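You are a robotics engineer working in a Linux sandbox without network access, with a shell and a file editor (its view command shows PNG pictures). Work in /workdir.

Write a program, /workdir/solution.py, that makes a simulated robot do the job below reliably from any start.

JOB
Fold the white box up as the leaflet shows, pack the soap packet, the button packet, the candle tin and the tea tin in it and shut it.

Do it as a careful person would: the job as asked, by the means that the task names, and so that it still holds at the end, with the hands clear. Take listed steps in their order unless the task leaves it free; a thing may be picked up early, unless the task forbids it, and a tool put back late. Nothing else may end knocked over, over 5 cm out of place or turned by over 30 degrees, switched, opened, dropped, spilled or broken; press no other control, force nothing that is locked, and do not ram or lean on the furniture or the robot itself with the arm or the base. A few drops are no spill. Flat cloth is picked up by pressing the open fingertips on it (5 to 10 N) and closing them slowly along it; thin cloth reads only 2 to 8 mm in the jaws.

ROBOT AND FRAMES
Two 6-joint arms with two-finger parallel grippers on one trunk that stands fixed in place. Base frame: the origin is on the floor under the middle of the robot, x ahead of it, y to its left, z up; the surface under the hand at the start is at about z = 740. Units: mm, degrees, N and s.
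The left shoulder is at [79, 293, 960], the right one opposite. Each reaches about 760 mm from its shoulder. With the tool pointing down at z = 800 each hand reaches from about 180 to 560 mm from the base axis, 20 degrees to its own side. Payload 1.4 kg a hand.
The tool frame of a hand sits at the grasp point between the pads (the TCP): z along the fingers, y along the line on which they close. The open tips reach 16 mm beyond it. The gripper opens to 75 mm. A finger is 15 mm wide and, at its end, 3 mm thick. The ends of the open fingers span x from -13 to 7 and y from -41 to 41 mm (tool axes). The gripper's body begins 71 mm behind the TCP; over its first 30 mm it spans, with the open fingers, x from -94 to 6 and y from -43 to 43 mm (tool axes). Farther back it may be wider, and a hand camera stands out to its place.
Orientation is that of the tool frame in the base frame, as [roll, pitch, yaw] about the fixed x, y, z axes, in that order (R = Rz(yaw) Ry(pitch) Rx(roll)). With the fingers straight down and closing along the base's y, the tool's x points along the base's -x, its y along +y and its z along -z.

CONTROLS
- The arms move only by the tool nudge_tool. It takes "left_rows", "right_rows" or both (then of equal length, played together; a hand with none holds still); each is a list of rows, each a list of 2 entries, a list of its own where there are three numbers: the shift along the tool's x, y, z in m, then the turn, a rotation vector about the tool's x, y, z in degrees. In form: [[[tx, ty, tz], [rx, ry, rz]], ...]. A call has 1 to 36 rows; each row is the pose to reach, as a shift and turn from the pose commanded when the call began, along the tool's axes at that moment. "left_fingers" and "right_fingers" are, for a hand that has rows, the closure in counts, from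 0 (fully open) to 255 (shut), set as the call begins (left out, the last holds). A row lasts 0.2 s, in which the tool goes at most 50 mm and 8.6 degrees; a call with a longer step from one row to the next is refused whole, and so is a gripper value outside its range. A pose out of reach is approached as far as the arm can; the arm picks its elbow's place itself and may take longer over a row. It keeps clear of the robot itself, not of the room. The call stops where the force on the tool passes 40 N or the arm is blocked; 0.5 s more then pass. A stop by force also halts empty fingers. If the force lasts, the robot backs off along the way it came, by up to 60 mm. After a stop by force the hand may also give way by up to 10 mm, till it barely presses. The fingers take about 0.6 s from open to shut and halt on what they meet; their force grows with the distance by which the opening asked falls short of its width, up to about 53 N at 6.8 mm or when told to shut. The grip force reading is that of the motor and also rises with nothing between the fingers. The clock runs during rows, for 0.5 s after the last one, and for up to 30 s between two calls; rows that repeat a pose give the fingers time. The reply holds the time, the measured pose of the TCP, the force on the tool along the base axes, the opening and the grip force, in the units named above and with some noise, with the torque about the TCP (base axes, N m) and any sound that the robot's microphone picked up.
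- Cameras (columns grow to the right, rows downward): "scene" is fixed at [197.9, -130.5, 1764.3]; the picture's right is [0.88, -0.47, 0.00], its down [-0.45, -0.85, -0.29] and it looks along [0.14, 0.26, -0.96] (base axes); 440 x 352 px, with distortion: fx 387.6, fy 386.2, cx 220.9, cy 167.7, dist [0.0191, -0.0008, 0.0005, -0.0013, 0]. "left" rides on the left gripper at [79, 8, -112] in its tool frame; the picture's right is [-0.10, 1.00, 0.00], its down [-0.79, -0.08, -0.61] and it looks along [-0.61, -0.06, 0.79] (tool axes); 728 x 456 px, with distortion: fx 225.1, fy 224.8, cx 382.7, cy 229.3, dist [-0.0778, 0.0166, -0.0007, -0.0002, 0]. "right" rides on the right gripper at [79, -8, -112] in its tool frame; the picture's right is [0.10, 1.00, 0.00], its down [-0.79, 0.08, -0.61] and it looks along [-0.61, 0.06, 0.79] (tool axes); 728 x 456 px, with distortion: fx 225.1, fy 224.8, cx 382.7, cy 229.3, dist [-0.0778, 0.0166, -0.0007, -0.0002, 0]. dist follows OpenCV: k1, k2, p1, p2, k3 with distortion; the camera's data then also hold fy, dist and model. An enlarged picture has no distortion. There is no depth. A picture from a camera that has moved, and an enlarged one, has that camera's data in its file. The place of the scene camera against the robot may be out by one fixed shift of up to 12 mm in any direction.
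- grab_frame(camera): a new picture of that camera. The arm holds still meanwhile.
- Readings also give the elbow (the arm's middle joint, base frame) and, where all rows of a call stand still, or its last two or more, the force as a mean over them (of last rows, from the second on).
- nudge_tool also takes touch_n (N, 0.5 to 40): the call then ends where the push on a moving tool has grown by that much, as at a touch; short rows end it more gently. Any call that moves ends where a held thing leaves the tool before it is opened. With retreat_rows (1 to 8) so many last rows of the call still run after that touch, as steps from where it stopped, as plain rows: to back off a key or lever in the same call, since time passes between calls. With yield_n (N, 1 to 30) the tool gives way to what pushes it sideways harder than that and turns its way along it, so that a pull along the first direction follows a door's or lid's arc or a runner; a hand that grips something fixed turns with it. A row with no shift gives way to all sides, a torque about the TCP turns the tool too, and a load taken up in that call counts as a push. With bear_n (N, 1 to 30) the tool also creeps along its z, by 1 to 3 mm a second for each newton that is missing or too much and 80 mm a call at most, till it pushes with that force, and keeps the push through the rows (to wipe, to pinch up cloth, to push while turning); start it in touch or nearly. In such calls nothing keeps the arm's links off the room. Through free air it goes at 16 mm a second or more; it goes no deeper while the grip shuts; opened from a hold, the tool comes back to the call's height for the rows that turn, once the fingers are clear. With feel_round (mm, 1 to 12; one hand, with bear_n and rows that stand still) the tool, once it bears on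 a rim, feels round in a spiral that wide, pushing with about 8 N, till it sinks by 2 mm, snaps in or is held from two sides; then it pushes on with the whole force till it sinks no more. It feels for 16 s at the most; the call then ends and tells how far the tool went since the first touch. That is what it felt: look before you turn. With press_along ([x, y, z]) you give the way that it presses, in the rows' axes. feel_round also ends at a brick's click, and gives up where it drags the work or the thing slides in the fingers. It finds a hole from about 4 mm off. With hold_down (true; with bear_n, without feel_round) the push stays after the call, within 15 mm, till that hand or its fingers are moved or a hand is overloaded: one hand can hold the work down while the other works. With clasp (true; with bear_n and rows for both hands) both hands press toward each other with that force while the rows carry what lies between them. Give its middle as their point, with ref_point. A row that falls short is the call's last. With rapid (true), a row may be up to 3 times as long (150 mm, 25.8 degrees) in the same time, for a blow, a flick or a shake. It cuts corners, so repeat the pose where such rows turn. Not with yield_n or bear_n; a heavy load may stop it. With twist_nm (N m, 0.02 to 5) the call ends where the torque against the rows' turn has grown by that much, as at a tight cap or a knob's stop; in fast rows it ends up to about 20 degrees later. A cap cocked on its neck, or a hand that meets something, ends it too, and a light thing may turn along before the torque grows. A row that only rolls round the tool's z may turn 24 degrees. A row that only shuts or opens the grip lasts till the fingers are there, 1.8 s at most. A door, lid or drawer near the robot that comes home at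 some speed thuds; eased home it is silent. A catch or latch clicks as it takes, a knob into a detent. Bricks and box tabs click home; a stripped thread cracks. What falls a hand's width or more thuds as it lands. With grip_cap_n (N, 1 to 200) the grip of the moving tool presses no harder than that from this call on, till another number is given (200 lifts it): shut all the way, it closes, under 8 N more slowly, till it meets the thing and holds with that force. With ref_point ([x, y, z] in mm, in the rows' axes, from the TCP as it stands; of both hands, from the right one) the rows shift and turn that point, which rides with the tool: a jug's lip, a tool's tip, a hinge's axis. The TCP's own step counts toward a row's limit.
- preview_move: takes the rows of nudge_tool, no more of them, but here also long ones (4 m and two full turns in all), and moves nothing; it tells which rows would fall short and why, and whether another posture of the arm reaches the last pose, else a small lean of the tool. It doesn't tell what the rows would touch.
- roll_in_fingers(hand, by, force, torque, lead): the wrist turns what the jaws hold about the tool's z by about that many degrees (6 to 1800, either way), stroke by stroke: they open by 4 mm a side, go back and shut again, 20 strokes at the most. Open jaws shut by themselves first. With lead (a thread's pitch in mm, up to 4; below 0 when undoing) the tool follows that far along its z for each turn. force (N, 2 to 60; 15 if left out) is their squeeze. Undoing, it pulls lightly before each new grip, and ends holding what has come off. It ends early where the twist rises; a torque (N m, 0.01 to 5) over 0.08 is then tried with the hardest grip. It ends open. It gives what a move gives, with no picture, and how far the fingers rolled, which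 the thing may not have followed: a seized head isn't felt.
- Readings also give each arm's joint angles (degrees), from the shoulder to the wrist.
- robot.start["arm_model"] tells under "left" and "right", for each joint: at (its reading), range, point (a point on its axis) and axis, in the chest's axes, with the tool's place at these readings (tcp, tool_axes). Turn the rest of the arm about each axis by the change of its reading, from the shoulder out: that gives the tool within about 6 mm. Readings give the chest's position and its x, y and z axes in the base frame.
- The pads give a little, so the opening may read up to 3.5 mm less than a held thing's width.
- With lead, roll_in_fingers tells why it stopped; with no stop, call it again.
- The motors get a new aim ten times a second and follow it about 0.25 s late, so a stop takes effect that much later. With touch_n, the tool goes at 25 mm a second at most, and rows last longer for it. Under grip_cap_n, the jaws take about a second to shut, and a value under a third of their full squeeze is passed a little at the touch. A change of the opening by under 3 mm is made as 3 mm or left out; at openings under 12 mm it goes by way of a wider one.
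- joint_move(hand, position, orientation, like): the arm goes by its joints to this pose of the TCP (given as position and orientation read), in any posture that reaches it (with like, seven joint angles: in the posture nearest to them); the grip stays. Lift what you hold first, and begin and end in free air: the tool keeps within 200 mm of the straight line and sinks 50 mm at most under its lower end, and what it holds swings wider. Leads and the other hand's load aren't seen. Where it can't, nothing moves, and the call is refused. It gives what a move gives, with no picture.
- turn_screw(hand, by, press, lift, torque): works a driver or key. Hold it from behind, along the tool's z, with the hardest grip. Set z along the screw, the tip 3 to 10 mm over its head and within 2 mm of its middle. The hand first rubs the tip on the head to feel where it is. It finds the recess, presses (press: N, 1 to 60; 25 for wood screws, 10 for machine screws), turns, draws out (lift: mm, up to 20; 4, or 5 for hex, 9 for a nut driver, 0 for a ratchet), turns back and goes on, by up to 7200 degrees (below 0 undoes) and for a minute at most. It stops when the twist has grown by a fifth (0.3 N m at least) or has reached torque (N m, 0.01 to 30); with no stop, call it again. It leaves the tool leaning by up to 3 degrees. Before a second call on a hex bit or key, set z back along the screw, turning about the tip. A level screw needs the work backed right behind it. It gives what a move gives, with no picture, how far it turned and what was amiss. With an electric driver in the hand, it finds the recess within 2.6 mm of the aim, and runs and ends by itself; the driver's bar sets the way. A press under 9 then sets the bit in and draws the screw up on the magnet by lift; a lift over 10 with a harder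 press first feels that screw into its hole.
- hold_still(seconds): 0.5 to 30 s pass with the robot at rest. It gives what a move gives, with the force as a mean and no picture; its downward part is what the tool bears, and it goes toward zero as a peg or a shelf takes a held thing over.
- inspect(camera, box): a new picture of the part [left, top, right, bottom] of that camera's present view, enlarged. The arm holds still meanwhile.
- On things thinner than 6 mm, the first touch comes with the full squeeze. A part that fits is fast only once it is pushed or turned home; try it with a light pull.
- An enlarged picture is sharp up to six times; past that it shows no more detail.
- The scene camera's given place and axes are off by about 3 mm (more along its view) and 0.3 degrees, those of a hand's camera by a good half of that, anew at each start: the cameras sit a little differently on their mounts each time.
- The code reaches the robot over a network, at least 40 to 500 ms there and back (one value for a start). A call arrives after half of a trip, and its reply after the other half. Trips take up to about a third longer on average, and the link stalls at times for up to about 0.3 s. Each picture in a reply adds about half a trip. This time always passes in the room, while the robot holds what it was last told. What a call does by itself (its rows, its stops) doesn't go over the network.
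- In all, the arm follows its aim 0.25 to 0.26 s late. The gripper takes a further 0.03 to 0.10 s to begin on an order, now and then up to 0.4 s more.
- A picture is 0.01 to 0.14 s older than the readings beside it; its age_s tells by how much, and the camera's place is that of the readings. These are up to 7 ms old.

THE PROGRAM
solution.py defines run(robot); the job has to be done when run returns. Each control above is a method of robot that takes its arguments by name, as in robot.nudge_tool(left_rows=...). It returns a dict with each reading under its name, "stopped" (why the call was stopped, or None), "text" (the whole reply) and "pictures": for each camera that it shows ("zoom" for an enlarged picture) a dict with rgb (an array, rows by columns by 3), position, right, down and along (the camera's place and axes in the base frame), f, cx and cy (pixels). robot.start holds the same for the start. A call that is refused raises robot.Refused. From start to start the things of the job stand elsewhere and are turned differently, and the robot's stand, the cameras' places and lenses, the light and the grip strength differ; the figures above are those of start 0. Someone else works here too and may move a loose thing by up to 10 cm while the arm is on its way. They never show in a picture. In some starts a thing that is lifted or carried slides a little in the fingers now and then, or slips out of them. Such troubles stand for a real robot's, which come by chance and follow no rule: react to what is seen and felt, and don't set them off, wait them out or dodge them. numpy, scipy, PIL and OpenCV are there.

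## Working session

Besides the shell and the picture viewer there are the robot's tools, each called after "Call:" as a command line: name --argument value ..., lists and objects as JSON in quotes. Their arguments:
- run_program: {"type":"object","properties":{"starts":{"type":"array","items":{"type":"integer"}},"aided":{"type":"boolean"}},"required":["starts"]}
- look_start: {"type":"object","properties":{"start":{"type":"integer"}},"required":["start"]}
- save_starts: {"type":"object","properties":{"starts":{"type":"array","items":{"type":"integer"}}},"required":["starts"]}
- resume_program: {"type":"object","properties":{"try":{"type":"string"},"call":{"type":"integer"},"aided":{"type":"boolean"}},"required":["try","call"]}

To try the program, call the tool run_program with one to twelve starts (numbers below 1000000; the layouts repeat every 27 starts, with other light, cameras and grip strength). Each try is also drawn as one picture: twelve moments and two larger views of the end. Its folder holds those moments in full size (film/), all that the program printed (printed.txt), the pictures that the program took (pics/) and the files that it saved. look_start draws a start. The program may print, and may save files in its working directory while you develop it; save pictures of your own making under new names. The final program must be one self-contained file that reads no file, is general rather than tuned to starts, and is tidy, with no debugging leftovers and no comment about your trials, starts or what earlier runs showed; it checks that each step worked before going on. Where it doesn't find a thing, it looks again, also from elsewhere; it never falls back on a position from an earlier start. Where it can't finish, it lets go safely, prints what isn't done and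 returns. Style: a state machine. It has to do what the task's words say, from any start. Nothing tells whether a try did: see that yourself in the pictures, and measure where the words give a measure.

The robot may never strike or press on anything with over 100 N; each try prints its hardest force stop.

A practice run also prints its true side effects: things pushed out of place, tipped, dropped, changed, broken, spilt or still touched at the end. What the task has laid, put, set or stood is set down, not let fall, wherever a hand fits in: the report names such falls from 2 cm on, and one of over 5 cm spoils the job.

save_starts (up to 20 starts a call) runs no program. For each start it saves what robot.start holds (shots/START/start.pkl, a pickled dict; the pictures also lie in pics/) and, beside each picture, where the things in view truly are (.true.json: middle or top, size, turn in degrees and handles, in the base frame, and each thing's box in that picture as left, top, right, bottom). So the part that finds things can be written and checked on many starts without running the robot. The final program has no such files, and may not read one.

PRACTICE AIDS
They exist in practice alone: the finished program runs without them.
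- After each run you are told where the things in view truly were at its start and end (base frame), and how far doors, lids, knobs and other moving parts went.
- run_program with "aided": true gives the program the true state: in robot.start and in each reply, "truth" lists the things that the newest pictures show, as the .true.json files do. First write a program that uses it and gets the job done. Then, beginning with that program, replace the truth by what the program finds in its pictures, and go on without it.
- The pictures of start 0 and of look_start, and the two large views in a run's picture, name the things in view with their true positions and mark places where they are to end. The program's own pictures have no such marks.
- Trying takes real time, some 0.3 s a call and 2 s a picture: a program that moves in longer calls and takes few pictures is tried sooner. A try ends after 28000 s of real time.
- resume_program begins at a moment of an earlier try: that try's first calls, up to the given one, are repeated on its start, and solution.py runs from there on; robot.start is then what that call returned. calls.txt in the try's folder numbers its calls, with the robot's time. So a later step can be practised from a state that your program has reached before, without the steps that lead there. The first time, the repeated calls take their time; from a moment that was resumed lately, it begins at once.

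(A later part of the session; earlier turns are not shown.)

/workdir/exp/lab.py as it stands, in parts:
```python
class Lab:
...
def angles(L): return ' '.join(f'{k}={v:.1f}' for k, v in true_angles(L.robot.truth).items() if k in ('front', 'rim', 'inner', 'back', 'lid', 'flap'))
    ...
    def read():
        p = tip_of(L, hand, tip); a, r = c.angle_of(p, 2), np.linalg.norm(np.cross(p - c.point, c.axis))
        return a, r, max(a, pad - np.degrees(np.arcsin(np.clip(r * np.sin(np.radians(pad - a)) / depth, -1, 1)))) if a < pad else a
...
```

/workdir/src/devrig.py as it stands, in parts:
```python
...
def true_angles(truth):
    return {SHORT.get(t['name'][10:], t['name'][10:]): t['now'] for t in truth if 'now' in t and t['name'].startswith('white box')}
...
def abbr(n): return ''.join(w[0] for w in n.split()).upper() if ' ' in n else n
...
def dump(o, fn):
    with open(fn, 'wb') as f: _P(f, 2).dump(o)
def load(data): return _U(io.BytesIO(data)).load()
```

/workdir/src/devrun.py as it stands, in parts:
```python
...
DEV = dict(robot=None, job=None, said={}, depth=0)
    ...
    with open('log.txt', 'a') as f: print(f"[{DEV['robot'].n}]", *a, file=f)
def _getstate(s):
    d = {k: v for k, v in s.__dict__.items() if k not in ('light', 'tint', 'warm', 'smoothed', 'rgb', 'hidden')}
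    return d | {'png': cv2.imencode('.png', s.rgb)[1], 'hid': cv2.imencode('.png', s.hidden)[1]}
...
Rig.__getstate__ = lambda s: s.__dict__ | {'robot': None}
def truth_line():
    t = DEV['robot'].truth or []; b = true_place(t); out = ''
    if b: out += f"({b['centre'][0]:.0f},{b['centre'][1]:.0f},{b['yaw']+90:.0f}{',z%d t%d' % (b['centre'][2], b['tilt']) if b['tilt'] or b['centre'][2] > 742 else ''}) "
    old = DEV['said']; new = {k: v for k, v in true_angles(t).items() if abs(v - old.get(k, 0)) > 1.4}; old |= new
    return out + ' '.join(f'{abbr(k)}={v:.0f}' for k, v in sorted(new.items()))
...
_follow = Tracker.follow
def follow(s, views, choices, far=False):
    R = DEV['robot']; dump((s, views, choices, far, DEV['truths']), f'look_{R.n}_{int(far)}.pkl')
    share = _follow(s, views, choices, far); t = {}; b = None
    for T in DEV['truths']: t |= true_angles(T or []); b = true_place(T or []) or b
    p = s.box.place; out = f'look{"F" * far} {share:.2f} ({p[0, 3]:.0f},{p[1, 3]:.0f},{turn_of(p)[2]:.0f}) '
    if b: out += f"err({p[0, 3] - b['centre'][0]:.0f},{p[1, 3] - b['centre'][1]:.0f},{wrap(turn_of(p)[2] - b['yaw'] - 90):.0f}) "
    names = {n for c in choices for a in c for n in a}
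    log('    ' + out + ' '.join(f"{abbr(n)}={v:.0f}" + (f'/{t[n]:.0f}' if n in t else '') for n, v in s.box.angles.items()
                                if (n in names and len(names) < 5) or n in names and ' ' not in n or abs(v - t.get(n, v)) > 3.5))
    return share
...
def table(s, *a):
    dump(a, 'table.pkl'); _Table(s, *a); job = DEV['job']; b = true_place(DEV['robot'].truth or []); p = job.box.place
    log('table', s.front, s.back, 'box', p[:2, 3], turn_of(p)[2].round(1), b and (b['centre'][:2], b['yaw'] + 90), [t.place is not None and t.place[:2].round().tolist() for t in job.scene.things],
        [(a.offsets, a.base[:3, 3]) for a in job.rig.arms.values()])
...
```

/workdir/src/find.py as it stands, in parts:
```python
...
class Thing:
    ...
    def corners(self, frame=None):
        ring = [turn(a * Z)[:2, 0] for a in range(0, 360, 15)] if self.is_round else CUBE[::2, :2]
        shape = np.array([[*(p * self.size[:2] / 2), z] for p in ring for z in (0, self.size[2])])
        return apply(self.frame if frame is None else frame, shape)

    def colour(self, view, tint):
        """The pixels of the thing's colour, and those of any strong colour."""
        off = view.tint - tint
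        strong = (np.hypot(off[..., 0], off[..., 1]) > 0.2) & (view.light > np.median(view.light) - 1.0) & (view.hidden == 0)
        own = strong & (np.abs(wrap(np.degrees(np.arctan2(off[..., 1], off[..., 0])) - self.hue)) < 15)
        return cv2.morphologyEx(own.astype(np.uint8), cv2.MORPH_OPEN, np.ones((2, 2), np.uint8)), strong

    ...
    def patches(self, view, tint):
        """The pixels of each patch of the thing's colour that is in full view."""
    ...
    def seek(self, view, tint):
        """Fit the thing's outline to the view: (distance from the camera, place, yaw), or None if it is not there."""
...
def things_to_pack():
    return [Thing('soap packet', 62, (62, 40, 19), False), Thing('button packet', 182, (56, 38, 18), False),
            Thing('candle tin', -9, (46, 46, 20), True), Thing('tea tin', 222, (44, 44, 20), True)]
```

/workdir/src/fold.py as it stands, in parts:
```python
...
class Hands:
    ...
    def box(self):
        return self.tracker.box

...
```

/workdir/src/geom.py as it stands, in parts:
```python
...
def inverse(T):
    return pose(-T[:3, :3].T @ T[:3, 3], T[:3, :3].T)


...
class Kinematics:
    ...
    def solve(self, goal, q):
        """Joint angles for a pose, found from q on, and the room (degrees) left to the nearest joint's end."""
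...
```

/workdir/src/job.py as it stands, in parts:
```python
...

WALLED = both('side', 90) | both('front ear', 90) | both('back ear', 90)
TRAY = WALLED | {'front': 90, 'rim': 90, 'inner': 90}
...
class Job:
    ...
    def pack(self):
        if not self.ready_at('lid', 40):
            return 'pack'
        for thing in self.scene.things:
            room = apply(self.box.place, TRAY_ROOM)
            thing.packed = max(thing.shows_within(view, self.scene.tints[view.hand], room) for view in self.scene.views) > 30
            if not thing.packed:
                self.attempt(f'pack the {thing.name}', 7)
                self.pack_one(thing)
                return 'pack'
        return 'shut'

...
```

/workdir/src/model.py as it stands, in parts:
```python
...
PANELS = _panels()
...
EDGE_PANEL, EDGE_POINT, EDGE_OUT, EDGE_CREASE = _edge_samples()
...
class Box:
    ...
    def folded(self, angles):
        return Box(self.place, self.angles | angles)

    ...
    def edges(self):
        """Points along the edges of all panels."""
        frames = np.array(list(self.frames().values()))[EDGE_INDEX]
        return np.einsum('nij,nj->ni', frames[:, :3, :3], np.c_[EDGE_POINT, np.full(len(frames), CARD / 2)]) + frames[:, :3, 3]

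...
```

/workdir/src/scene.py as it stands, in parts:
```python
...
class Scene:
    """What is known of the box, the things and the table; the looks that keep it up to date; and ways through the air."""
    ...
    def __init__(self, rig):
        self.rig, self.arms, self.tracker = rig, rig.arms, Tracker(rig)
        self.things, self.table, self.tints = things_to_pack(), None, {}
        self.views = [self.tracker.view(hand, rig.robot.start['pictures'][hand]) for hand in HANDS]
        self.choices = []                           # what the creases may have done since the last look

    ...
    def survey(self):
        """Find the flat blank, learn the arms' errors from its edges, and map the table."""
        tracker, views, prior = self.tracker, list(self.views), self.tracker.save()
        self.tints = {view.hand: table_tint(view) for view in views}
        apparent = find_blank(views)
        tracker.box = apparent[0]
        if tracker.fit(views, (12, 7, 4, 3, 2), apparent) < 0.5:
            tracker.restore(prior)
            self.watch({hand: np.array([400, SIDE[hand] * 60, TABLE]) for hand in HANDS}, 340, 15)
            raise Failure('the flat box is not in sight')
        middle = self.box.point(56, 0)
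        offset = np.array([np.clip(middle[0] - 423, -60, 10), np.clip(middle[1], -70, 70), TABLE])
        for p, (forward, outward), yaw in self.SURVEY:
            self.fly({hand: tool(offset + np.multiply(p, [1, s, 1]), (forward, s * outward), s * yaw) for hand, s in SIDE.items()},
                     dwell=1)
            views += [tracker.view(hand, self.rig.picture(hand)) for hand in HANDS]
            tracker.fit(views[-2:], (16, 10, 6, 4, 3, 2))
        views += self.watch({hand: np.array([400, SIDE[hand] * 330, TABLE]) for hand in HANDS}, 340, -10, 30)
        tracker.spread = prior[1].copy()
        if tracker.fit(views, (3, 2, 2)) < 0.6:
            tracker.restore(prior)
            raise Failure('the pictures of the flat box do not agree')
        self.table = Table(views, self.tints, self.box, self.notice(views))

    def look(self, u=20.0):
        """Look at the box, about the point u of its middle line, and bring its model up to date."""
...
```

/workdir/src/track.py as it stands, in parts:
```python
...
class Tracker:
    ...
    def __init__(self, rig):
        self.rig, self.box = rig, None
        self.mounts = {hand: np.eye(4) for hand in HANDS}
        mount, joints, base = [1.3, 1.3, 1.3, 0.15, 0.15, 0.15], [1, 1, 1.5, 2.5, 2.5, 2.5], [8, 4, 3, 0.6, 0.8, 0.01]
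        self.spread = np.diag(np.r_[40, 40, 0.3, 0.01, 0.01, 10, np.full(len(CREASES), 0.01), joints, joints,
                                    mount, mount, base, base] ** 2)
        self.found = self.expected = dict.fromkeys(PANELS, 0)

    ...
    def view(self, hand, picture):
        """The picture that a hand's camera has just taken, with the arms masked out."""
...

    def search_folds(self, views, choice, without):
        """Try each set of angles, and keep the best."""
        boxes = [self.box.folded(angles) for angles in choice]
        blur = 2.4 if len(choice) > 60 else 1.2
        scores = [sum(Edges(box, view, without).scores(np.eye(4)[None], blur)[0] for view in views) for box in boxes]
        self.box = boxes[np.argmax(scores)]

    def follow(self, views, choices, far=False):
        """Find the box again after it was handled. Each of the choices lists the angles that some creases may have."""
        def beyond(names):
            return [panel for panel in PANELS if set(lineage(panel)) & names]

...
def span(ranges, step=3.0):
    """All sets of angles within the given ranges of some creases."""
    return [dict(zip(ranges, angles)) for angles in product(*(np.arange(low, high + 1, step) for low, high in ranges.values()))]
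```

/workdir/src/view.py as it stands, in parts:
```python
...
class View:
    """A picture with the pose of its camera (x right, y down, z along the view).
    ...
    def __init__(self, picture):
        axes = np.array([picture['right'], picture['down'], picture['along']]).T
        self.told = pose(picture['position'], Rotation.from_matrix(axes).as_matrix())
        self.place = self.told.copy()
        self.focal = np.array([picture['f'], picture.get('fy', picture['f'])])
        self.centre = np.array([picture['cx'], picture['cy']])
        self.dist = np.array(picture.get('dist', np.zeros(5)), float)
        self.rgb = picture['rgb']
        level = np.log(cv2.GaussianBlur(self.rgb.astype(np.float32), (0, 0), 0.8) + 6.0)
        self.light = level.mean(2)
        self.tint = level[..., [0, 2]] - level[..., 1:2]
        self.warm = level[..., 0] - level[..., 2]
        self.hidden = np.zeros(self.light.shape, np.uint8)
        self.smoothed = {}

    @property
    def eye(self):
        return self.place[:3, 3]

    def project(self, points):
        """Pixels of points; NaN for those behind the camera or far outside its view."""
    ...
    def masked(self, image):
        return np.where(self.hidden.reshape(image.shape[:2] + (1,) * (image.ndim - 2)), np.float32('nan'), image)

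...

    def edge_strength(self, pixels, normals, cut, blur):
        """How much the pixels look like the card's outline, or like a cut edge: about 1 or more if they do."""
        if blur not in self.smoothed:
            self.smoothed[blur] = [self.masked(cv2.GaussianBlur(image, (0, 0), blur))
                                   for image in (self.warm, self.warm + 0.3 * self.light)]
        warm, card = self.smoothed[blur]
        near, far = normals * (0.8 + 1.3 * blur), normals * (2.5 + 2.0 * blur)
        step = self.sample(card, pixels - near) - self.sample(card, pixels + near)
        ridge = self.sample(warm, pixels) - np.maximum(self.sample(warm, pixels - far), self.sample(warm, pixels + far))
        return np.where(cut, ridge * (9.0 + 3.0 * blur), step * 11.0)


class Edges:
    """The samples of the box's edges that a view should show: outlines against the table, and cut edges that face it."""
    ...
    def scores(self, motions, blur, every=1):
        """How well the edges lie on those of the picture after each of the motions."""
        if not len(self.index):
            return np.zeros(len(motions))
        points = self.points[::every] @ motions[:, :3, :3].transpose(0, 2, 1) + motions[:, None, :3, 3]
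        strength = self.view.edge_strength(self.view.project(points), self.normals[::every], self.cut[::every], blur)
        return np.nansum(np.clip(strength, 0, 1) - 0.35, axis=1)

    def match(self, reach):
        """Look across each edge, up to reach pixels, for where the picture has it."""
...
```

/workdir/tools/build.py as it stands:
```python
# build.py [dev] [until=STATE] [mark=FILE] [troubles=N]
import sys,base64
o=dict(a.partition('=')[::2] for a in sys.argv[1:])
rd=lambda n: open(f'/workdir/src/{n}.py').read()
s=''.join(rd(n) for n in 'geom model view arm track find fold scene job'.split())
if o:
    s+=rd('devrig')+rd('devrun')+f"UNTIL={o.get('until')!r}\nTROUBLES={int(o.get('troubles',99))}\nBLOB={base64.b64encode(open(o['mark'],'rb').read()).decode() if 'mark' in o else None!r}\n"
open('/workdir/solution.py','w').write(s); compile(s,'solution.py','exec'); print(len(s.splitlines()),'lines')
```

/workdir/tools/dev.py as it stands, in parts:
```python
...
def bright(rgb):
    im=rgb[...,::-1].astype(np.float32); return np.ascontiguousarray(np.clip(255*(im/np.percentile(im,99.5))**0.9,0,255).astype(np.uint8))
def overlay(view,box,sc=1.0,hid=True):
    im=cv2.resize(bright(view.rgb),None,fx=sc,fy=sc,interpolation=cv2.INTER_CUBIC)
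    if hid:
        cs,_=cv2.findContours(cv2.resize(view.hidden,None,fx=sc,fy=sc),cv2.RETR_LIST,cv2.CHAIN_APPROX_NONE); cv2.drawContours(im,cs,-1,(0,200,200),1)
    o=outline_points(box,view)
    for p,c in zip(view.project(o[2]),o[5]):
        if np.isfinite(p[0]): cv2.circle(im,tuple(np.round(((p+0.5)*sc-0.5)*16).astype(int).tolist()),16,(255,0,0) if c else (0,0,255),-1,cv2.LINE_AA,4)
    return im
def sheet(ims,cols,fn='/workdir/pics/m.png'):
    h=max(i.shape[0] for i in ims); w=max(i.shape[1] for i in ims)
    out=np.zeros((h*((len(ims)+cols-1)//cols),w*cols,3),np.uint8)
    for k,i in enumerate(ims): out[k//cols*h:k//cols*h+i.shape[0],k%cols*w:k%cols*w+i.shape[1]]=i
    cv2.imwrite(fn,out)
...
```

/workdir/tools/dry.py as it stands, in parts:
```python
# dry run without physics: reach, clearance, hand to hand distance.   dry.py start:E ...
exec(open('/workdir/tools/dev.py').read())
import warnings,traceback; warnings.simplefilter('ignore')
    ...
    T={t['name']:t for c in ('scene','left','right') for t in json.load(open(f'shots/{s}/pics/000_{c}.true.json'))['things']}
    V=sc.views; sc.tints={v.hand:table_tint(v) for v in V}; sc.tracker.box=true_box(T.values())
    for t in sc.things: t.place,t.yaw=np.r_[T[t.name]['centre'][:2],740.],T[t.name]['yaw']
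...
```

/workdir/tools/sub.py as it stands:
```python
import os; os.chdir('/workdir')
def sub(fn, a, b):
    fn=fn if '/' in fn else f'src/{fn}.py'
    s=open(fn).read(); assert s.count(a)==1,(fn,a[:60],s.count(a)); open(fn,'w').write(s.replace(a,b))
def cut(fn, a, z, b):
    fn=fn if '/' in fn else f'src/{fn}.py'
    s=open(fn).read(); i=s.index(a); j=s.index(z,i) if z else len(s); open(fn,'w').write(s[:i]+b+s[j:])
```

View /workdir/pics/m.png

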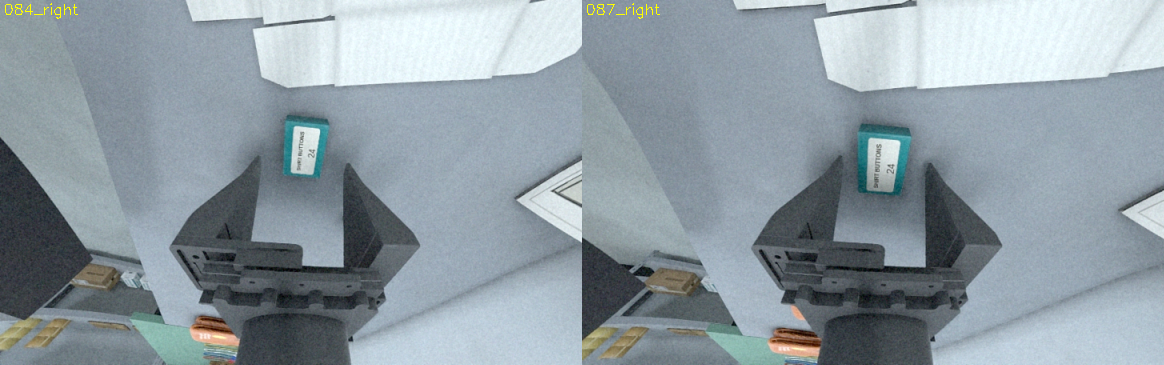

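```bash
cd /workdir && cat >> src/devrun.py <<'E'
_notice = Scene.notice
def notice(s, views):
    if len(views) == 1: dump((views, s.things, s.tints, DEV['robot'].truth), f"seek_{DEV['robot'].n}.pkl")
    return _notice(s, views)
Scene.notice = notice
E
python3 - <<'E'
s=open('/workdir/src/devrun.py').read()
i=s.index('def _getstate'); j=s.index('def truth_line')
open('/workdir/src/devrig.py','a').write(s[i:j]); open('/workdir/src/devrun.py','w').write(s[:i]+s[j:])
E
cat > /tmp/t.py <<'E'
exec(open('/workdir/tools/dev.py').read())
d='runs/049_start108/'
tr,V,*_=load(open(d+'look_65_0.pkl','rb').read()); n,job=load(open(d+'mark_61.pkl','rb').read())
a=tr.rig.arms['right']; th=job.scene.things[1]; tint=job.scene.tints['right']; ims=[]
for f in ('084','087'):
    j=json.load(open(d+f'pics/{f}_right.json')); j['rgb']=cv2.imread(d+f'pics/{f}_right.png')[...,::-1].copy()
    a.reading=View(j).told@inverse(V[1].on_hand); a.q=a.solve(a.reading,a.q)[0]; a.gap=70
    v=tr.view('right',j); print(th.seek(v,tint),[len(p) for p in th.patches(v,tint)])
    own,strong=th.colour(v,tint); im=v.rgb[...,::-1].copy(); im[strong]=(0,255,255); im[own>0]=(0,0,255); im[v.hidden>0]//=2
    for p in v.project(th.corners()): cv2.circle(im,tuple(p.round().astype(int).tolist()),1,(255,0,0),-1)
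    ims.append(cv2.resize(im[100:300,270:470],None,fx=2,fy=2,interpolation=0))
sheet(ims,2)
E
python3 /tmp/t.py
```

```text
(np.float64(173.85923244031963), array([ 374.2, -196.4,  740. ]), np.float64(105.83515209365257)) [2235]
None [2341, 65]
```

View /workdir/pics/m.png

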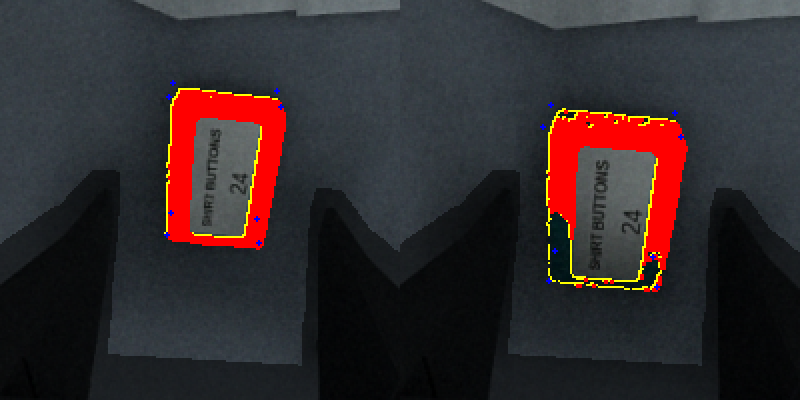

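```bash
cd /workdir && sed -i 's/np.median(view.light) - 1.0/np.median(view.light) - 1.7/' src/find.py && python3 /tmp/t.py && sed -i "s/^sheet(ims.*//; /im=cv2.cvtColor/d; s/tb=Table(V,tints,tr.box,\[t for t in things if t.place is not None\]); print(out,.*/print(out[out.index('|'):].replace(' ',',').replace(',|,','|'),end='  ')/" tools/t_find.py && python3 tools/t_find.py && python3 tools/build.py dev troubles=0
```

```text
(np.float64(173.85432278240165), array([ 374.2, -196.4,  740. ]), np.float64(105.83515206882299)) [2236]
(np.float64(143.94991723603525), array([ 374. , -195.6,  740. ]), np.float64(106.57065877179589)) [3029]
|,0,-0|1,0|3|1  |,1,-1|1,-3|2|2  |,3,1|1,-1|1|3  |,3,1|1,1|3|1  |,--|1,0|--|0  |,3,-1|3,1|1|3  |,2,-1|1,1|1|1  |,1,0|1,-0|2|2  |,1,-1|2,2|1|2  |,1,-1|1,-0|1|1  |,0,1|2,-0|1|1  |,2,1|1,-2|1|2  |,1,1|--|4|1  |,0,-0|2,-1|2|3  |,--|--|2|3  |,2,-1|2,-2|1|1  |,2,1|2,-2|2|2  |,2,1|--|--|1  |,3,-1|1,1|0|2  |,3,4|2,0|1|3  |,1,0|0,2|2|2  |,4,2|2,1|1|2  |,2,-1|1,-0|3|1  |,1,2|3,1|1|--  |,1,-1|--|--|3  |,3,-0|2,1|5|2  |,3,3|2,0|4|1  |,--|1,2|3|1  |,1,-1|1,-3|2|--  |,--|1,0|3|1  |,1,0|1,-3|2|1  1957 lines
```

Call:
run_program --starts '[108]' --aided true

```text
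start 108: the program ran to its end; ended at 784 s after 845 calls; force stops 0; side effects: none; picture: runs/050_start108/film.png
truly, at the start (base frame, mm): white box middle [374.0, 25.0, 741.0], turned -63.0 degrees; soap packet middle [230.0, 236.0, 749.0], turned 63.0 degrees; white box inside top [375.0, 26.0, 743.0], turned -63.0 degrees; button packet middle [376.0, -193.0, 749.0], turned 106.0 degrees; candle tin middle [347.0, 270.0, 750.0], turned 125.0 degrees; tea tin middle [483.0, -263.0, 750.0], turned -11.0 degrees; white box right front ear middle [343.0, -125.0, 741.0], turned to -0.0 degrees (shut 90.0, open 0.0); white box left side middle [319.0, 132.0, 741.0], turned to 0.0 degrees (shut 90.0, open 0.0); white box left front ear middle [235.0, 89.0, 741.0], turned to -0.0 degrees (shut 90.0, open 0.0); white box inner wall middle [243.0, -41.0, 741.0], turned to -0.0 degrees (shut 90.0, open 0.0); white box wall top middle [267.0, -29.0, 741.0], turned to -0.0 degrees (shut 90.0, open 0.0); white box left back ear middle [402.0, 174.0, 741.0], turned to 0.0 degrees (shut 90.0, open 0.0); white box front wall middle [291.0, -17.0, 741.0], turned to -0.0 degrees (shut 90.0, open 0.0); white box right side middle [428.0, -82.0, 741.0], turned to 0.0 degrees (shut 90.0, open 0.0); white box back wall middle [456.0, 67.0, 741.0], turned to -0.0 degrees (shut 90.0, open 0.0); white box left lid wing middle [487.0, 206.0, 741.0], turned to 0.0 degrees (shut 90.0, open 0.0)
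truly, at the end (base frame, mm): white box middle [332.0, -100.0, 742.0], turned -8.0 degrees; soap packet middle [273.0, 345.0, 749.0], turned 1.0 degrees; white box inside top [332.0, -98.0, 743.0], turned -8.0 degrees; button packet middle [400.0, -313.0, 749.0], turned 180.0 degrees; candle tin middle [373.0, 347.0, 750.0], turned 123.0 degrees; tea tin middle [483.0, -263.0, 750.0], turned -11.0 degrees; white box inner wall middle [316.0, -216.0, 799.0], turned to 0.5 degrees (shut 90.0, open 0.0); white box wall top middle [317.0, -205.0, 775.0], turned to 24.8 degrees (shut 90.0, open 0.0); white box right back ear middle [417.0, -40.0, 770.0], turned to 78.3 degrees (shut 90.0, open 0.0); white box right front ear middle [394.0, -183.0, 770.0], turned to 74.6 degrees (shut 90.0, open 0.0); white box back wall middle [345.0, -8.0, 742.0], turned to -0.3 degrees (shut 90.0, open 0.0); white box front wall middle [320.0, -186.0, 757.0], turned to 40.2 degrees (shut 90.0, open 0.0); white box left back ear middle [267.0, -17.0, 770.0], turned to 73.6 degrees (shut 90.0, open 0.0); white box right side middle [432.0, -114.0, 765.0], turned to 79.7 degrees (shut 90.0, open 0.0); white box lid middle [357.0, 79.0, 742.0], turned to -0.0 degrees (shut 90.0, open 0.0); white box left front ear middle [249.0, -163.0, 770.0], turned to 74.1 degrees (shut 90.0, open 0.0)
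truly, parts that move: white box right front ear turns from 90 (shut) to 0 (open) degrees: -0 at the start, -1.7 to 152.2 on the way, 74.6 at the end; white box left side turns from 90 (shut) to 0 (open) degrees: 0 at the start, 0 to 135.2 on the way, 79.3 at the end; white box left front ear turns from 90 (shut) to 0 (open) degrees: -0 at the start, -1.7 to 151.1 on the way, 74.1 at the end; white box inner wall turns from 90 (shut) to 0 (open) degrees: -0 at the start, -5.6 to 12.5 on the way, 0.5 at the end; white box wall top turns from 90 (shut) to 0 (open) degrees: -0 at the start, -0 to 62 on the way, 24.8 at the end; white box left back ear turns from 90 (shut) to 0 (open) degrees: 0 at the start, -1.7 to 156.5 on the way, 73.6 at the end; white box front wall turns from 90 (shut) to 0 (open) degrees: -0 at the start, -0 to 93.8 on the way, 40.2 at the end; white box right side turns from 90 (shut) to 0 (open) degrees: 0 at the start, 0 to 135.1 on the way, 79.7 at the end
Trouble while trying to press the tabs home: could not press the tabs home in 6 tries
Not done: press the tabs home; fold the lid's wings; fold the lid's flap; raise the lid; pack the things; shut the box
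```

```bash
cd /workdir && cut -c1-200 $(ls -d runs/* | tail -1)/log.txt | tail -n +9
```

```text
[65]     look 0.96 (370,24,27) err(-4,-1,-0) 
[70]   locate button packet  (374,25,27) 
[80]   pick button packet right  (374,25,27) 
[94]   put   (374,25,27) 
[94] SIDES t 89
[98]     look 0.95 (370,24,27) err(-4,-1,-0) 
[103]   locate candle tin  (374,25,27) 
[113]   pick candle tin left  (374,25,27) 
[127]   put   (374,25,27) 
[127] SIDES t 118
[131]     look 0.96 (370,24,27) err(-4,-1,-0) 
[145]   drag   (354,0,13) 
[145] SIDES t 133
[149]     look 0.22 (354,3,9) err(-0,3,-4) 
[149]     lookF 0.93 (351,-1,13) err(-3,-1,-0) 
[163]   drag   (350,-1,9) 
[163] SIDES t 147
[167]     look 0.93 (347,-3,9) err(-3,-2,0) 
[181]   drag   (350,-1,8) 
[181] SIDES t 160
[185]     look 0.94 (347,-2,8) err(-3,-1,0) 
[199]   drag   (349,-1,7) 
[199] SIDES t 173
[203]     look 0.94 (346,-2,7) err(-3,-1,0) 
[217]   drag   (348,0,7) 
[217] SIDES t 186
[221]     look 0.93 (345,-2,7) err(-3,-2,-0) 
[235]   drag   (348,0,6) 
[235] SIDES t 199
[239]     look 0.93 (344,-2,6) err(-4,-2,0) 
[253]   drag   (347,0,6) 
[253] SIDES t 212
[257]     look 0.93 (344,-2,6) err(-3,-2,-0) 
[275]   pry left left side  (347,2,6) LS=7
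[275] SIDES t 236
[279]     look 0.96 (344,0,6) err(-3,-2,-0) LS=7/7
[317]     swing  138.4 (347,2,6) LS=135
[320]   fold left left side  (347,1,6) LS=80
[322] SIDES t 278
[326]     look 0.90 (344,-1,6) err(-3,-2,-0) LS=79/80
[344]   pry right right side  (347,0,6) RS=7
[344] SIDES t 302
[348]     look 0.90 (344,-3,6) err(-3,-3,-0) RS=7/7
[386]     swing  138.4 (347,0,6) RS=135
[389]   fold right right side  (347,0,6) RS=80
[391] SIDES t 344
[395]     look 0.88 (344,-2,6) err(-3,-2,0) RS=80/80
[409]   shift right  (344,-3,0) 
[409] SIDES t 360
[413]     look 0.81 (341,-5,0) err(-3,-2,0) 
[413] EARS t 0
[432]   fold_ear left left back ear  (344,-3,0) LBE=90 LS=75
[438]     look 0.90 (341,-4,0) err(-3,-2,0) LS=75/75 LBE=91/90
[438] EARS t 0
[457]   fold_ear left left front ear  (345,-2,0) LFE=87
[463]     look 0.86 (341,-4,0) err(-4,-2,0) LS=75/76 LFE=87/87
[463] EARS t 0
[482]   fold_ear right right back ear  (345,-2,0) LBE=81 LS=82 RBE=90 RS=76
[488]     look 0.75 (341,-5,0) err(-4,-3,0) LBE=87/80 RS=76/76 RBE=91/90
[488] EARS t 0
[507]   fold_ear right right front ear  (351,-2,3) LBE=77 RFE=58 RS=80
[513]     look 0.79 (347,-4,3) err(-4,-2,0) LBE=86/77 RS=80/80 RFE=58/58
[513] EARS t 0
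[532]   fold_ear right right front ear  (351,-2,3) LBE=74 LS=83 RFE=88 RS=72
[538]     look 0.82 (348,-4,3) err(-3,-2,0) LBE=83/74 RS=72/72 RFE=89/88
[538] EARS t 0
[538] FRONT t 0
[542]     look 0.85 (347,-4,3) err(-4,-2,0) LBE=81/74
[556]   shift right  (348,-1,89) RS=80
[556] FRONT t 523
[560]     look 0.83 (344,-3,89) err(-4,-2,0) 
[580]     slip_under left  (343,4,90) front=2 LS=80
[600]     swing  94.7 (344,5,89) front=84 inner=6 LFE=88 RBE=80 rim=8
[609]   raise_front   (344,5,89) front=52 inner=2 LFE=87 rim=32
[609] FRONT t 578
[613]     look 0.74 (340,3,89) err(-4,-2,0) front=51/52 rim=78/32 inner=66/2 RBE=89/79
[647]   roll_inner_wall   (348,5,89) front=59 rim=28
[647] FRONT t 611
[651]     look 0.64 (345,3,89) err(-4,-2,-0) front=59/52 rim=64/28 inner=71/1 RBE=89/79
[685]   roll_inner_wall   (354,7,88) rim=25
[685] FRONT t 644
[689]     look 0.69 (351,7,88) err(-4,-0,0) front=65/52 rim=36/25 inner=89/0 RBE=84/79
[703]   shift right  (344,2,89) front=52
[703] FRONT t 664
[707]     look 0.67 (340,0,89) err(-4,-2,0) front=65/52 rim=39/25 inner=89/0
[741]   roll_inner_wall   (350,3,89) front=60 RBE=78
[741] FRONT t 697
[745]     look 0.72 (347,1,89) err(-3,-2,-0) front=64/52 rim=86/25 inner=89/0
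[745] TABS t 0
[754]   press_rim   (350,1,89) front=40
[758]     look 0.48 (347,-0,89) err(-3,-1,-0) front=89/40 rim=66/25 inner=114/0 LFE=91/87 LBE=90/74 RBE=90/78
[758]     lookF 0.48 (347,-0,89) err(-3,-1,-0) front=89/40 rim=66/25 inner=114/0 LFE=91/87 LBE=90/74 RBE=90/78
[762]     look 0.51 (347,-1,89) err(-3,-2,0) front=90/40 rim=68/25 inner=116/0 LS=90/80 LFE=90/87 LBE=90/74 RBE=89/78
[762] TABS t 0
[771]   press_rim   (355,-31,85) RFE=78
[775]     look 0.26 (353,-23,85) err(-2,8,-0) front=90/40 rim=96/25 inner=84/0 LFE=90/86 LBE=86/74 RS=89/80 RFE=90/78 RBE=86/78
[775]     lookF 0.45 (351,-32,85) err(-4,-1,-0) front=89/40 rim=84/25 inner=96/0 LFE=90/86 LBE=90/74 RS=90/80 RFE=90/78 RBE=90/78
[779]     look 0.23 (355,-22,85) err(-0,9,0) front=90/40 rim=96/25 inner=84/0 LS=89/80 LFE=90/86 LBE=86/74 RS=86/80 RFE=90/78 RBE=93/78
[779]     lookF 0.52 (351,-32,85) err(-4,-1,-0) front=90/40 rim=66/25 inner=114/0 LS=85/80 LFE=90/86 LBE=89/74 RFE=90/78 RBE=90/78
[779] TABS t 0
[788]   press_rim   (344,-52,85) LFE=74
[792]     look 0.52 (340,-53,85) err(-4,-1,-0) front=89/40 rim=66/25 inner=114/0 LFE=90/74 LBE=90/74 RFE=90/78 RBE=89/78
[792] TABS t 0
[801]   press_rim   (343,-54,85) 
[805]     look 0.49 (339,-55,85) err(-4,-1,-0) front=91/40 rim=66/25 inner=114/0 LFE=91/74 LBE=89/74 RFE=90/78 RBE=90/78
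[805]     lookF 0.49 (339,-55,85) err(-4,-1,-0) front=91/40 rim=66/25 inner=114/0 LFE=91/74 LBE=89/74 RFE=90/78 RBE=90/78
[809]     look 0.51 (339,-55,85) err(-4,-1,-0) front=90/40 rim=66/25 inner=114/0 LS=91/79 LFE=90/74 LBE=90/74 RFE=90/78 RBE=87/78
[809] TABS t 0
[818]   press_rim   (344,-82,80) RFE=75
[822]     look 0.31 (341,-76,80) err(-3,6,-0) front=90/40 rim=90/25 inner=90/0 LFE=90/74 LBE=91/74 RS=89/80 RFE=90/75 RBE=85/78
[822]     lookF 0.45 (340,-83,80) err(-4,-1,0) front=92/40 rim=67/25 inner=115/0 LFE=91/74 LBE=90/74 RS=90/80 RFE=90/75 RBE=89/78
[826]     look 0.31 (343,-77,80) err(-1,5,0) front=92/40 rim=96/25 inner=84/0 LS=90/79 LFE=90/74 LBE=86/74 RS=84/80 RFE=90/75 RBE=87/78
[826]     lookF 0.50 (340,-84,80) err(-4,-2,0) front=88/40 rim=68/25 inner=117/0 LS=87/79 LFE=92/74 LBE=89/74 RS=89/80 RFE=90/75 RBE=90/78
[826] TABS t 0
[835]   press_rim   (332,-100,82) 
[839]     look 0.52 (328,-101,82) err(-4,-1,-0) front=90/40 rim=66/25 inner=114/0 LFE=91/74 LBE=90/74 RFE=92/75 RBE=88/78
[839] TABS t 0
[839] FAILURE could not press the tabs home in 6 tries
```

```bash
cd /workdir && python3 - <<'E'
exec(open('tools/sub.py').read())
cut('tools/dev.py','def overlay','def sheet','''def overlay(view,box,sc=1.0,crop=None):
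    im=cv2.resize(bright(view.rgb),None,fx=sc,fy=sc,interpolation=cv2.INTER_CUBIC)
    cs,_=cv2.findContours(cv2.resize(view.hidden,None,fx=sc,fy=sc),cv2.RETR_LIST,cv2.CHAIN_APPROX_NONE); cv2.drawContours(im,cs,-1,(0,200,200),1)
    e=Edges(box,view).match(2)
    for p,c,f in zip(e.pixels,e.cut,e.found):
        if np.isfinite(p[0]): cv2.circle(im,tuple(np.round(((p+0.5)*sc-0.5)*16).astype(int).tolist()),16,(0,0,255) if not f else (255,0,0) if c else (0,160,0),-1,cv2.LINE_AA,4)
    if crop:
        c=(np.nanmean(view.project(box.edges()),0)*sc).astype(int); c=np.clip(c-np.array(crop)//2,0,np.array(im.shape[1::-1])-crop); im=im[c[1]:c[1]+crop[1],c[0]:c[0]+crop[0]]
    return im
def merged(truths):
    t={}
    for T in truths: t|=true_angles(T or [])
    return t
''')
E
cat > tools/show.py <<'E'
# show.py look.pkl ... : the views with the fitted (or TRUE=1: true) model
exec(open('/workdir/tools/dev.py').read())
ims=[]
for f in sys.argv[1:]:
    tr,V,ch,far,T=load(open(glob.glob(f)[0],'rb').read())
    if os.environ.get('TRUE'): tr.box=tr.box.folded(merged(T)); ch=[]
    print(round(tr.follow(V,ch,far),2),{abbr(k):round(v) for k,v in tr.box.angles.items() if abs(v)>2})
    ims+=[overlay(v,tr.box,1.4,(620,420)) for v in V]
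sheet(ims,2)
E
TRUE=1 python3 tools/show.py 'runs/050*/look_613_0.pkl'; awk -F'[][]' '$2>131 && $2<164 || $2>488 && $2<510' runs/050*/fine.txt | cut -c1-170
```

```text
0.83 {'front': 51, 'rim': 35, 'LS': 81, 'LFE': 87, 'LBE': 73, 'RS': 82, 'RFE': 89, 'RBE': 78}
[133] go (374, 25, 27) | r [  2.9 -79.1  13.8] F [-0.1  0.1 -1.3] g0 | l [39.7 77.5 13.5] F [-0.2 -0.3 -1.6] g0 
[135] drag (374, 25, 27) | r [  0.1 -79.8   2.8] F [ 0.3  0.5 -2.2] g0 | l [38.5 81.   1.7] F [-0.  -0.7 -2.3] g0 
[137] drag (374, 25, 27) | r [ -0.1 -80.5   1.3] F [ 0.3  0.6 -6.8] g0 | l [38.4 81.6  0.4] F [-0.1 -0.6 -6.7] g0 
[139] drag (356, 3, 15) | r [ 13.4 -78.2   1.5] F [-3.3 -0.4 -6.5] g0 | l [31.7 84.   0.9] F [ 1.2 -3.2 -7.3] g0 
[141] drag (354, 1, 13) | r [  5.9 -80.    1.4] F [-3.7  0.1 -6.8] g0 | l [33.  80.1  0.6] F [ 1.6 -3.4 -7.5] g0 
[143] drag (354, 0, 13) | r [  7.2 -78.7   1.4] F [-1.   0.8 -6.4] g0 | l [33.  81.2  0.6] F [ 0.6 -1.  -7.2] g0 
[145] drag (354, 0, 13) | r [  1.2 -78.8  58.7] F [ 0.1 -0.2  1.2] g0 | l [37.2 78.5 58.5] F [0.1 0.4 1.2] g0 
[151] go (354, 0, 13) | r [ 13.2 -79.1  13.4] F [ 0.2  0.3 -1.5] g0 | l [31.2 78.8 13.9] F [-0.1 -0.3 -1.8] g0 
[153] drag (354, 0, 13) | r [ 10.9 -80.4   2.7] F [ 0.   0.4 -2.1] g0 | l [29.6 81.6  1.5] F [-0.1 -0.6 -2.1] g0 
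[155] drag (354, 0, 13) | r [ 10.5 -81.    1.6] F [-0.   0.4 -6.7] g0 | l [29.9 82.3  0.6] F [-0.2 -0.6 -6.7] g0 
[157] drag (352, 0, 11) | r [ 24.3 -79.2   1.6] F [-3.6 -0.1 -6.2] g0 | l [24.7 84.9  0.6] F [ 2.5 -2.2 -7.2] g0 
[159] drag (350, -1, 9) | r [ 10.7 -80.1   1.9] F [-3.5  0.2 -6.6] g0 | l [26.9 82.   0.7] F [ 2.5 -2.4 -7.5] g0 
[161] drag (350, -1, 9) | r [ 13.1 -79.9   1.5] F [-0.6  0.5 -6.5] g0 | l [26.8 83.   0.2] F [ 0.3 -0.9 -6.9] g0 
[163] drag (350, -1, 9) | r [  9.8 -79.8  58.6] F [ 0.1 -0.3  1.5] g0 | l [27.9 81.  58.1] F [0.1 0.5 1.5] g0 
[496] go (345, -2, 0) LS=83 LBE=78 | r [ -89.6 -159.9   63.5] F [ 0.2  0.1 -0.9] g56 
[498] go (345, -2, 0) | r [ -90.2 -146.8   15.6] F [-0.  -0.1 -0.7] g56 
[500] go (347, -2, 1) RFE=70 RS=92 | r [-89.5 -85.   31.2] F [ 4.3  0.5 -1.5] g56 
[502] go (350, -3, 3) RFE=98 LBE=77 | r [-74.  -98.2  31.6] F [ 3.8  0.7 -3.2] g24 
[505] go (351, -2, 3) RFE=102 | r [ -69.  -102.3   29.4] F [ 2.9  1.7 -2.6] g56 
[507] go (351, -2, 3) RFE=58 RS=80 | r [ -99.7 -117.1   70.9] F [ 0.4 -1.1  2.6] g56 
```

View /workdir/pics/m.png

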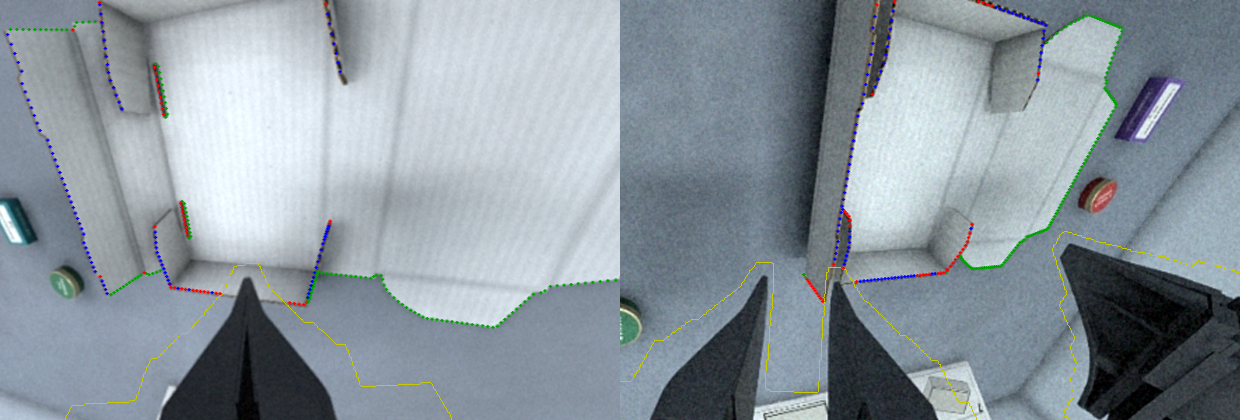

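```bash
cd /workdir && python3 - <<'E'
exec(open('tools/sub.py').read())
sub('view','''    def edge_strength(''','''    def cover(self, box, without, table):
        """How many more of the pixels that the box covers are of the card's colour than of the table's (warm: table)."""
        if self.card is None:
            self.card = np.nan_to_num(self.masked(np.clip((self.warm - table) / 0.06 - 1, -1, 1)))
        covered = np.zeros(self.hidden.shape, np.uint8)
        pixels = self.project(box.edges())
        for name in set(PANELS) - set(without):
            own = pixels[(EDGE_PANEL == name) & np.isfinite(pixels[:, 0])]
            if len(own) > 2:
                cv2.fillConvexPoly(covered, cv2.convexHull(np.round(own).astype(np.int32)), 1)
        return self.card[covered > 0].sum()

    def edge_strength(''')
sub('view',"        self.smoothed = {}\n","        self.smoothed, self.card = {}, None\n")
cut('track','    def search_folds(','    def follow(','''    def search_folds(self, views, choice, without):
        """Try each set of angles, and keep the best; among equals, the nearest to the present one."""
        def merit(angles):
            box, change = self.box.folded(angles), sum(abs(angle - self.box.angles[name]) for name, angle in angles.items())
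            cover = sum(view.cover(box, without, -np.diff(self.tints[view.hand])) for view in views)
            edges = sum(Edges(box, view, without).scores(np.eye(4)[None], 1.2)[0] for view in views if len(choice) < 80)
            return 0.015 * cover + edges - 0.01 * change

        self.box = self.box.folded(max(choice, key=merit))

''')
sub('track',"self.rig, self.box = rig, None\n","self.rig, self.box, self.tints = rig, None, {}      # tints: the table's colour in each camera\n")
s=open('src/scene.py').read().replace("self.things, self.table, self.tints = things_to_pack(), None, {}","self.things, self.table = things_to_pack(), None").replace("self.tints = {","tracker.tints = {").replace("self.tints","self.tracker.tints"); open('src/scene.py','w').write(s)
sub('job',"self.scene.tints","self.scene.tracker.tints")
sub('devrun',"s.things, s.tints","s.things, s.tracker.tints")
sub('tools/dry.py',"sc.tints={","sc.tints=sc.tracker.tints={")
sub('devrig',"'light', 'tint'","'card', 'light', 'tint'")
sub('job',"WALLED = both","""FRONT = [span({'front': (0, 96), 'rim': (0, 84)}, 6), span({'front': (0, 96)}), span({'rim': (0, 90)}), span({'inner': (0, 90)})]
WALLED = both""")
E
cat > tools/t_look.py <<'E'
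# t_look.py pattern : follow on saved looks, with the present code
exec(open('/workdir/tools/dev.py').read())
import time,warnings; warnings.simplefilter('ignore')
for f in sorted([f for p in sys.argv[1:] for f in glob.glob(p)],key=lambda f:(f.split('/')[1],int(f.split('_')[-2]))):
    tr,V,ch,far,T=load(open(f,'rb').read()); t=merged(T); t0=time.time()
    if not getattr(tr,'tints',None): tr.tints=load(open(os.path.dirname(f)+'/table.pkl','rb').read())[1]
    if os.environ.get('CH'): ch=eval(os.environ['CH'])
    sh=tr.follow(V,ch,far)
    print(f[5:8],f.split('_')[-2],f'{sh:.2f} {time.time()-t0:.1f}s',*(f'{abbr(n)}={v:.0f}/{t[n]:.0f}' for n,v in tr.box.angles.items() if abs(v-t.get(n,v))>3))
E
CH="[span({n:(60,105)}) for n in WALLED]+FRONT+[[{},TRAY,TRAY|{'rim':72,'inner':107}]]" python3 tools/t_look.py 'runs/050*/look_[5-8][0-9][0-9]_0.pkl'
```

```text
050 513 0.83 2.7s
050 538 0.85 2.5s
050 542 0.85 2.6s rim=3/0 LBE=77/74
050 560 0.85 2.7s rim=7/0 RS=77/80
050 613 0.70 2.8s rim=89/32 inner=50/2 RS=68/80 RFE=72/88
050 651 0.73 2.6s rim=77/28 inner=68/1
050 689 0.67 2.6s front=75/52 rim=-1/25 RS=76/80 RFE=85/88
050 707 0.65 2.6s front=76/52 rim=-1/25 RS=77/80 RFE=65/88
050 745 0.66 2.6s front=72/52 rim=21/25 RS=77/80
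050 758 0.83 2.4s rim=-2/25 inner=31/0
050 762 0.77 2.4s front=20/40 rim=-0/25 inner=65/0
050 775 0.43 2.3s front=8/40 rim=0/25 inner=73/0 LFE=74/86 LBE=91/74 RS=71/80 RFE=71/78 RBE=88/78
050 779 0.87 2.3s rim=8/25 inner=17/0
050 792 0.74 2.2s front=22/40 rim=58/25 inner=-3/0
050 805 0.63 2.1s front=31/40 rim=87/25 inner=85/0
050 809 0.68 2.2s front=2/40 rim=93/25
050 822 0.44 2.3s front=19/40 rim=-2/25 inner=62/0 LFE=67/74 LBE=84/74 RS=71/80 RFE=70/75 RBE=85/78
050 826 0.90 2.5s rim=10/25 inner=15/0 RS=83/80
050 839 0.67 2.2s front=23/40 rim=64/25
```

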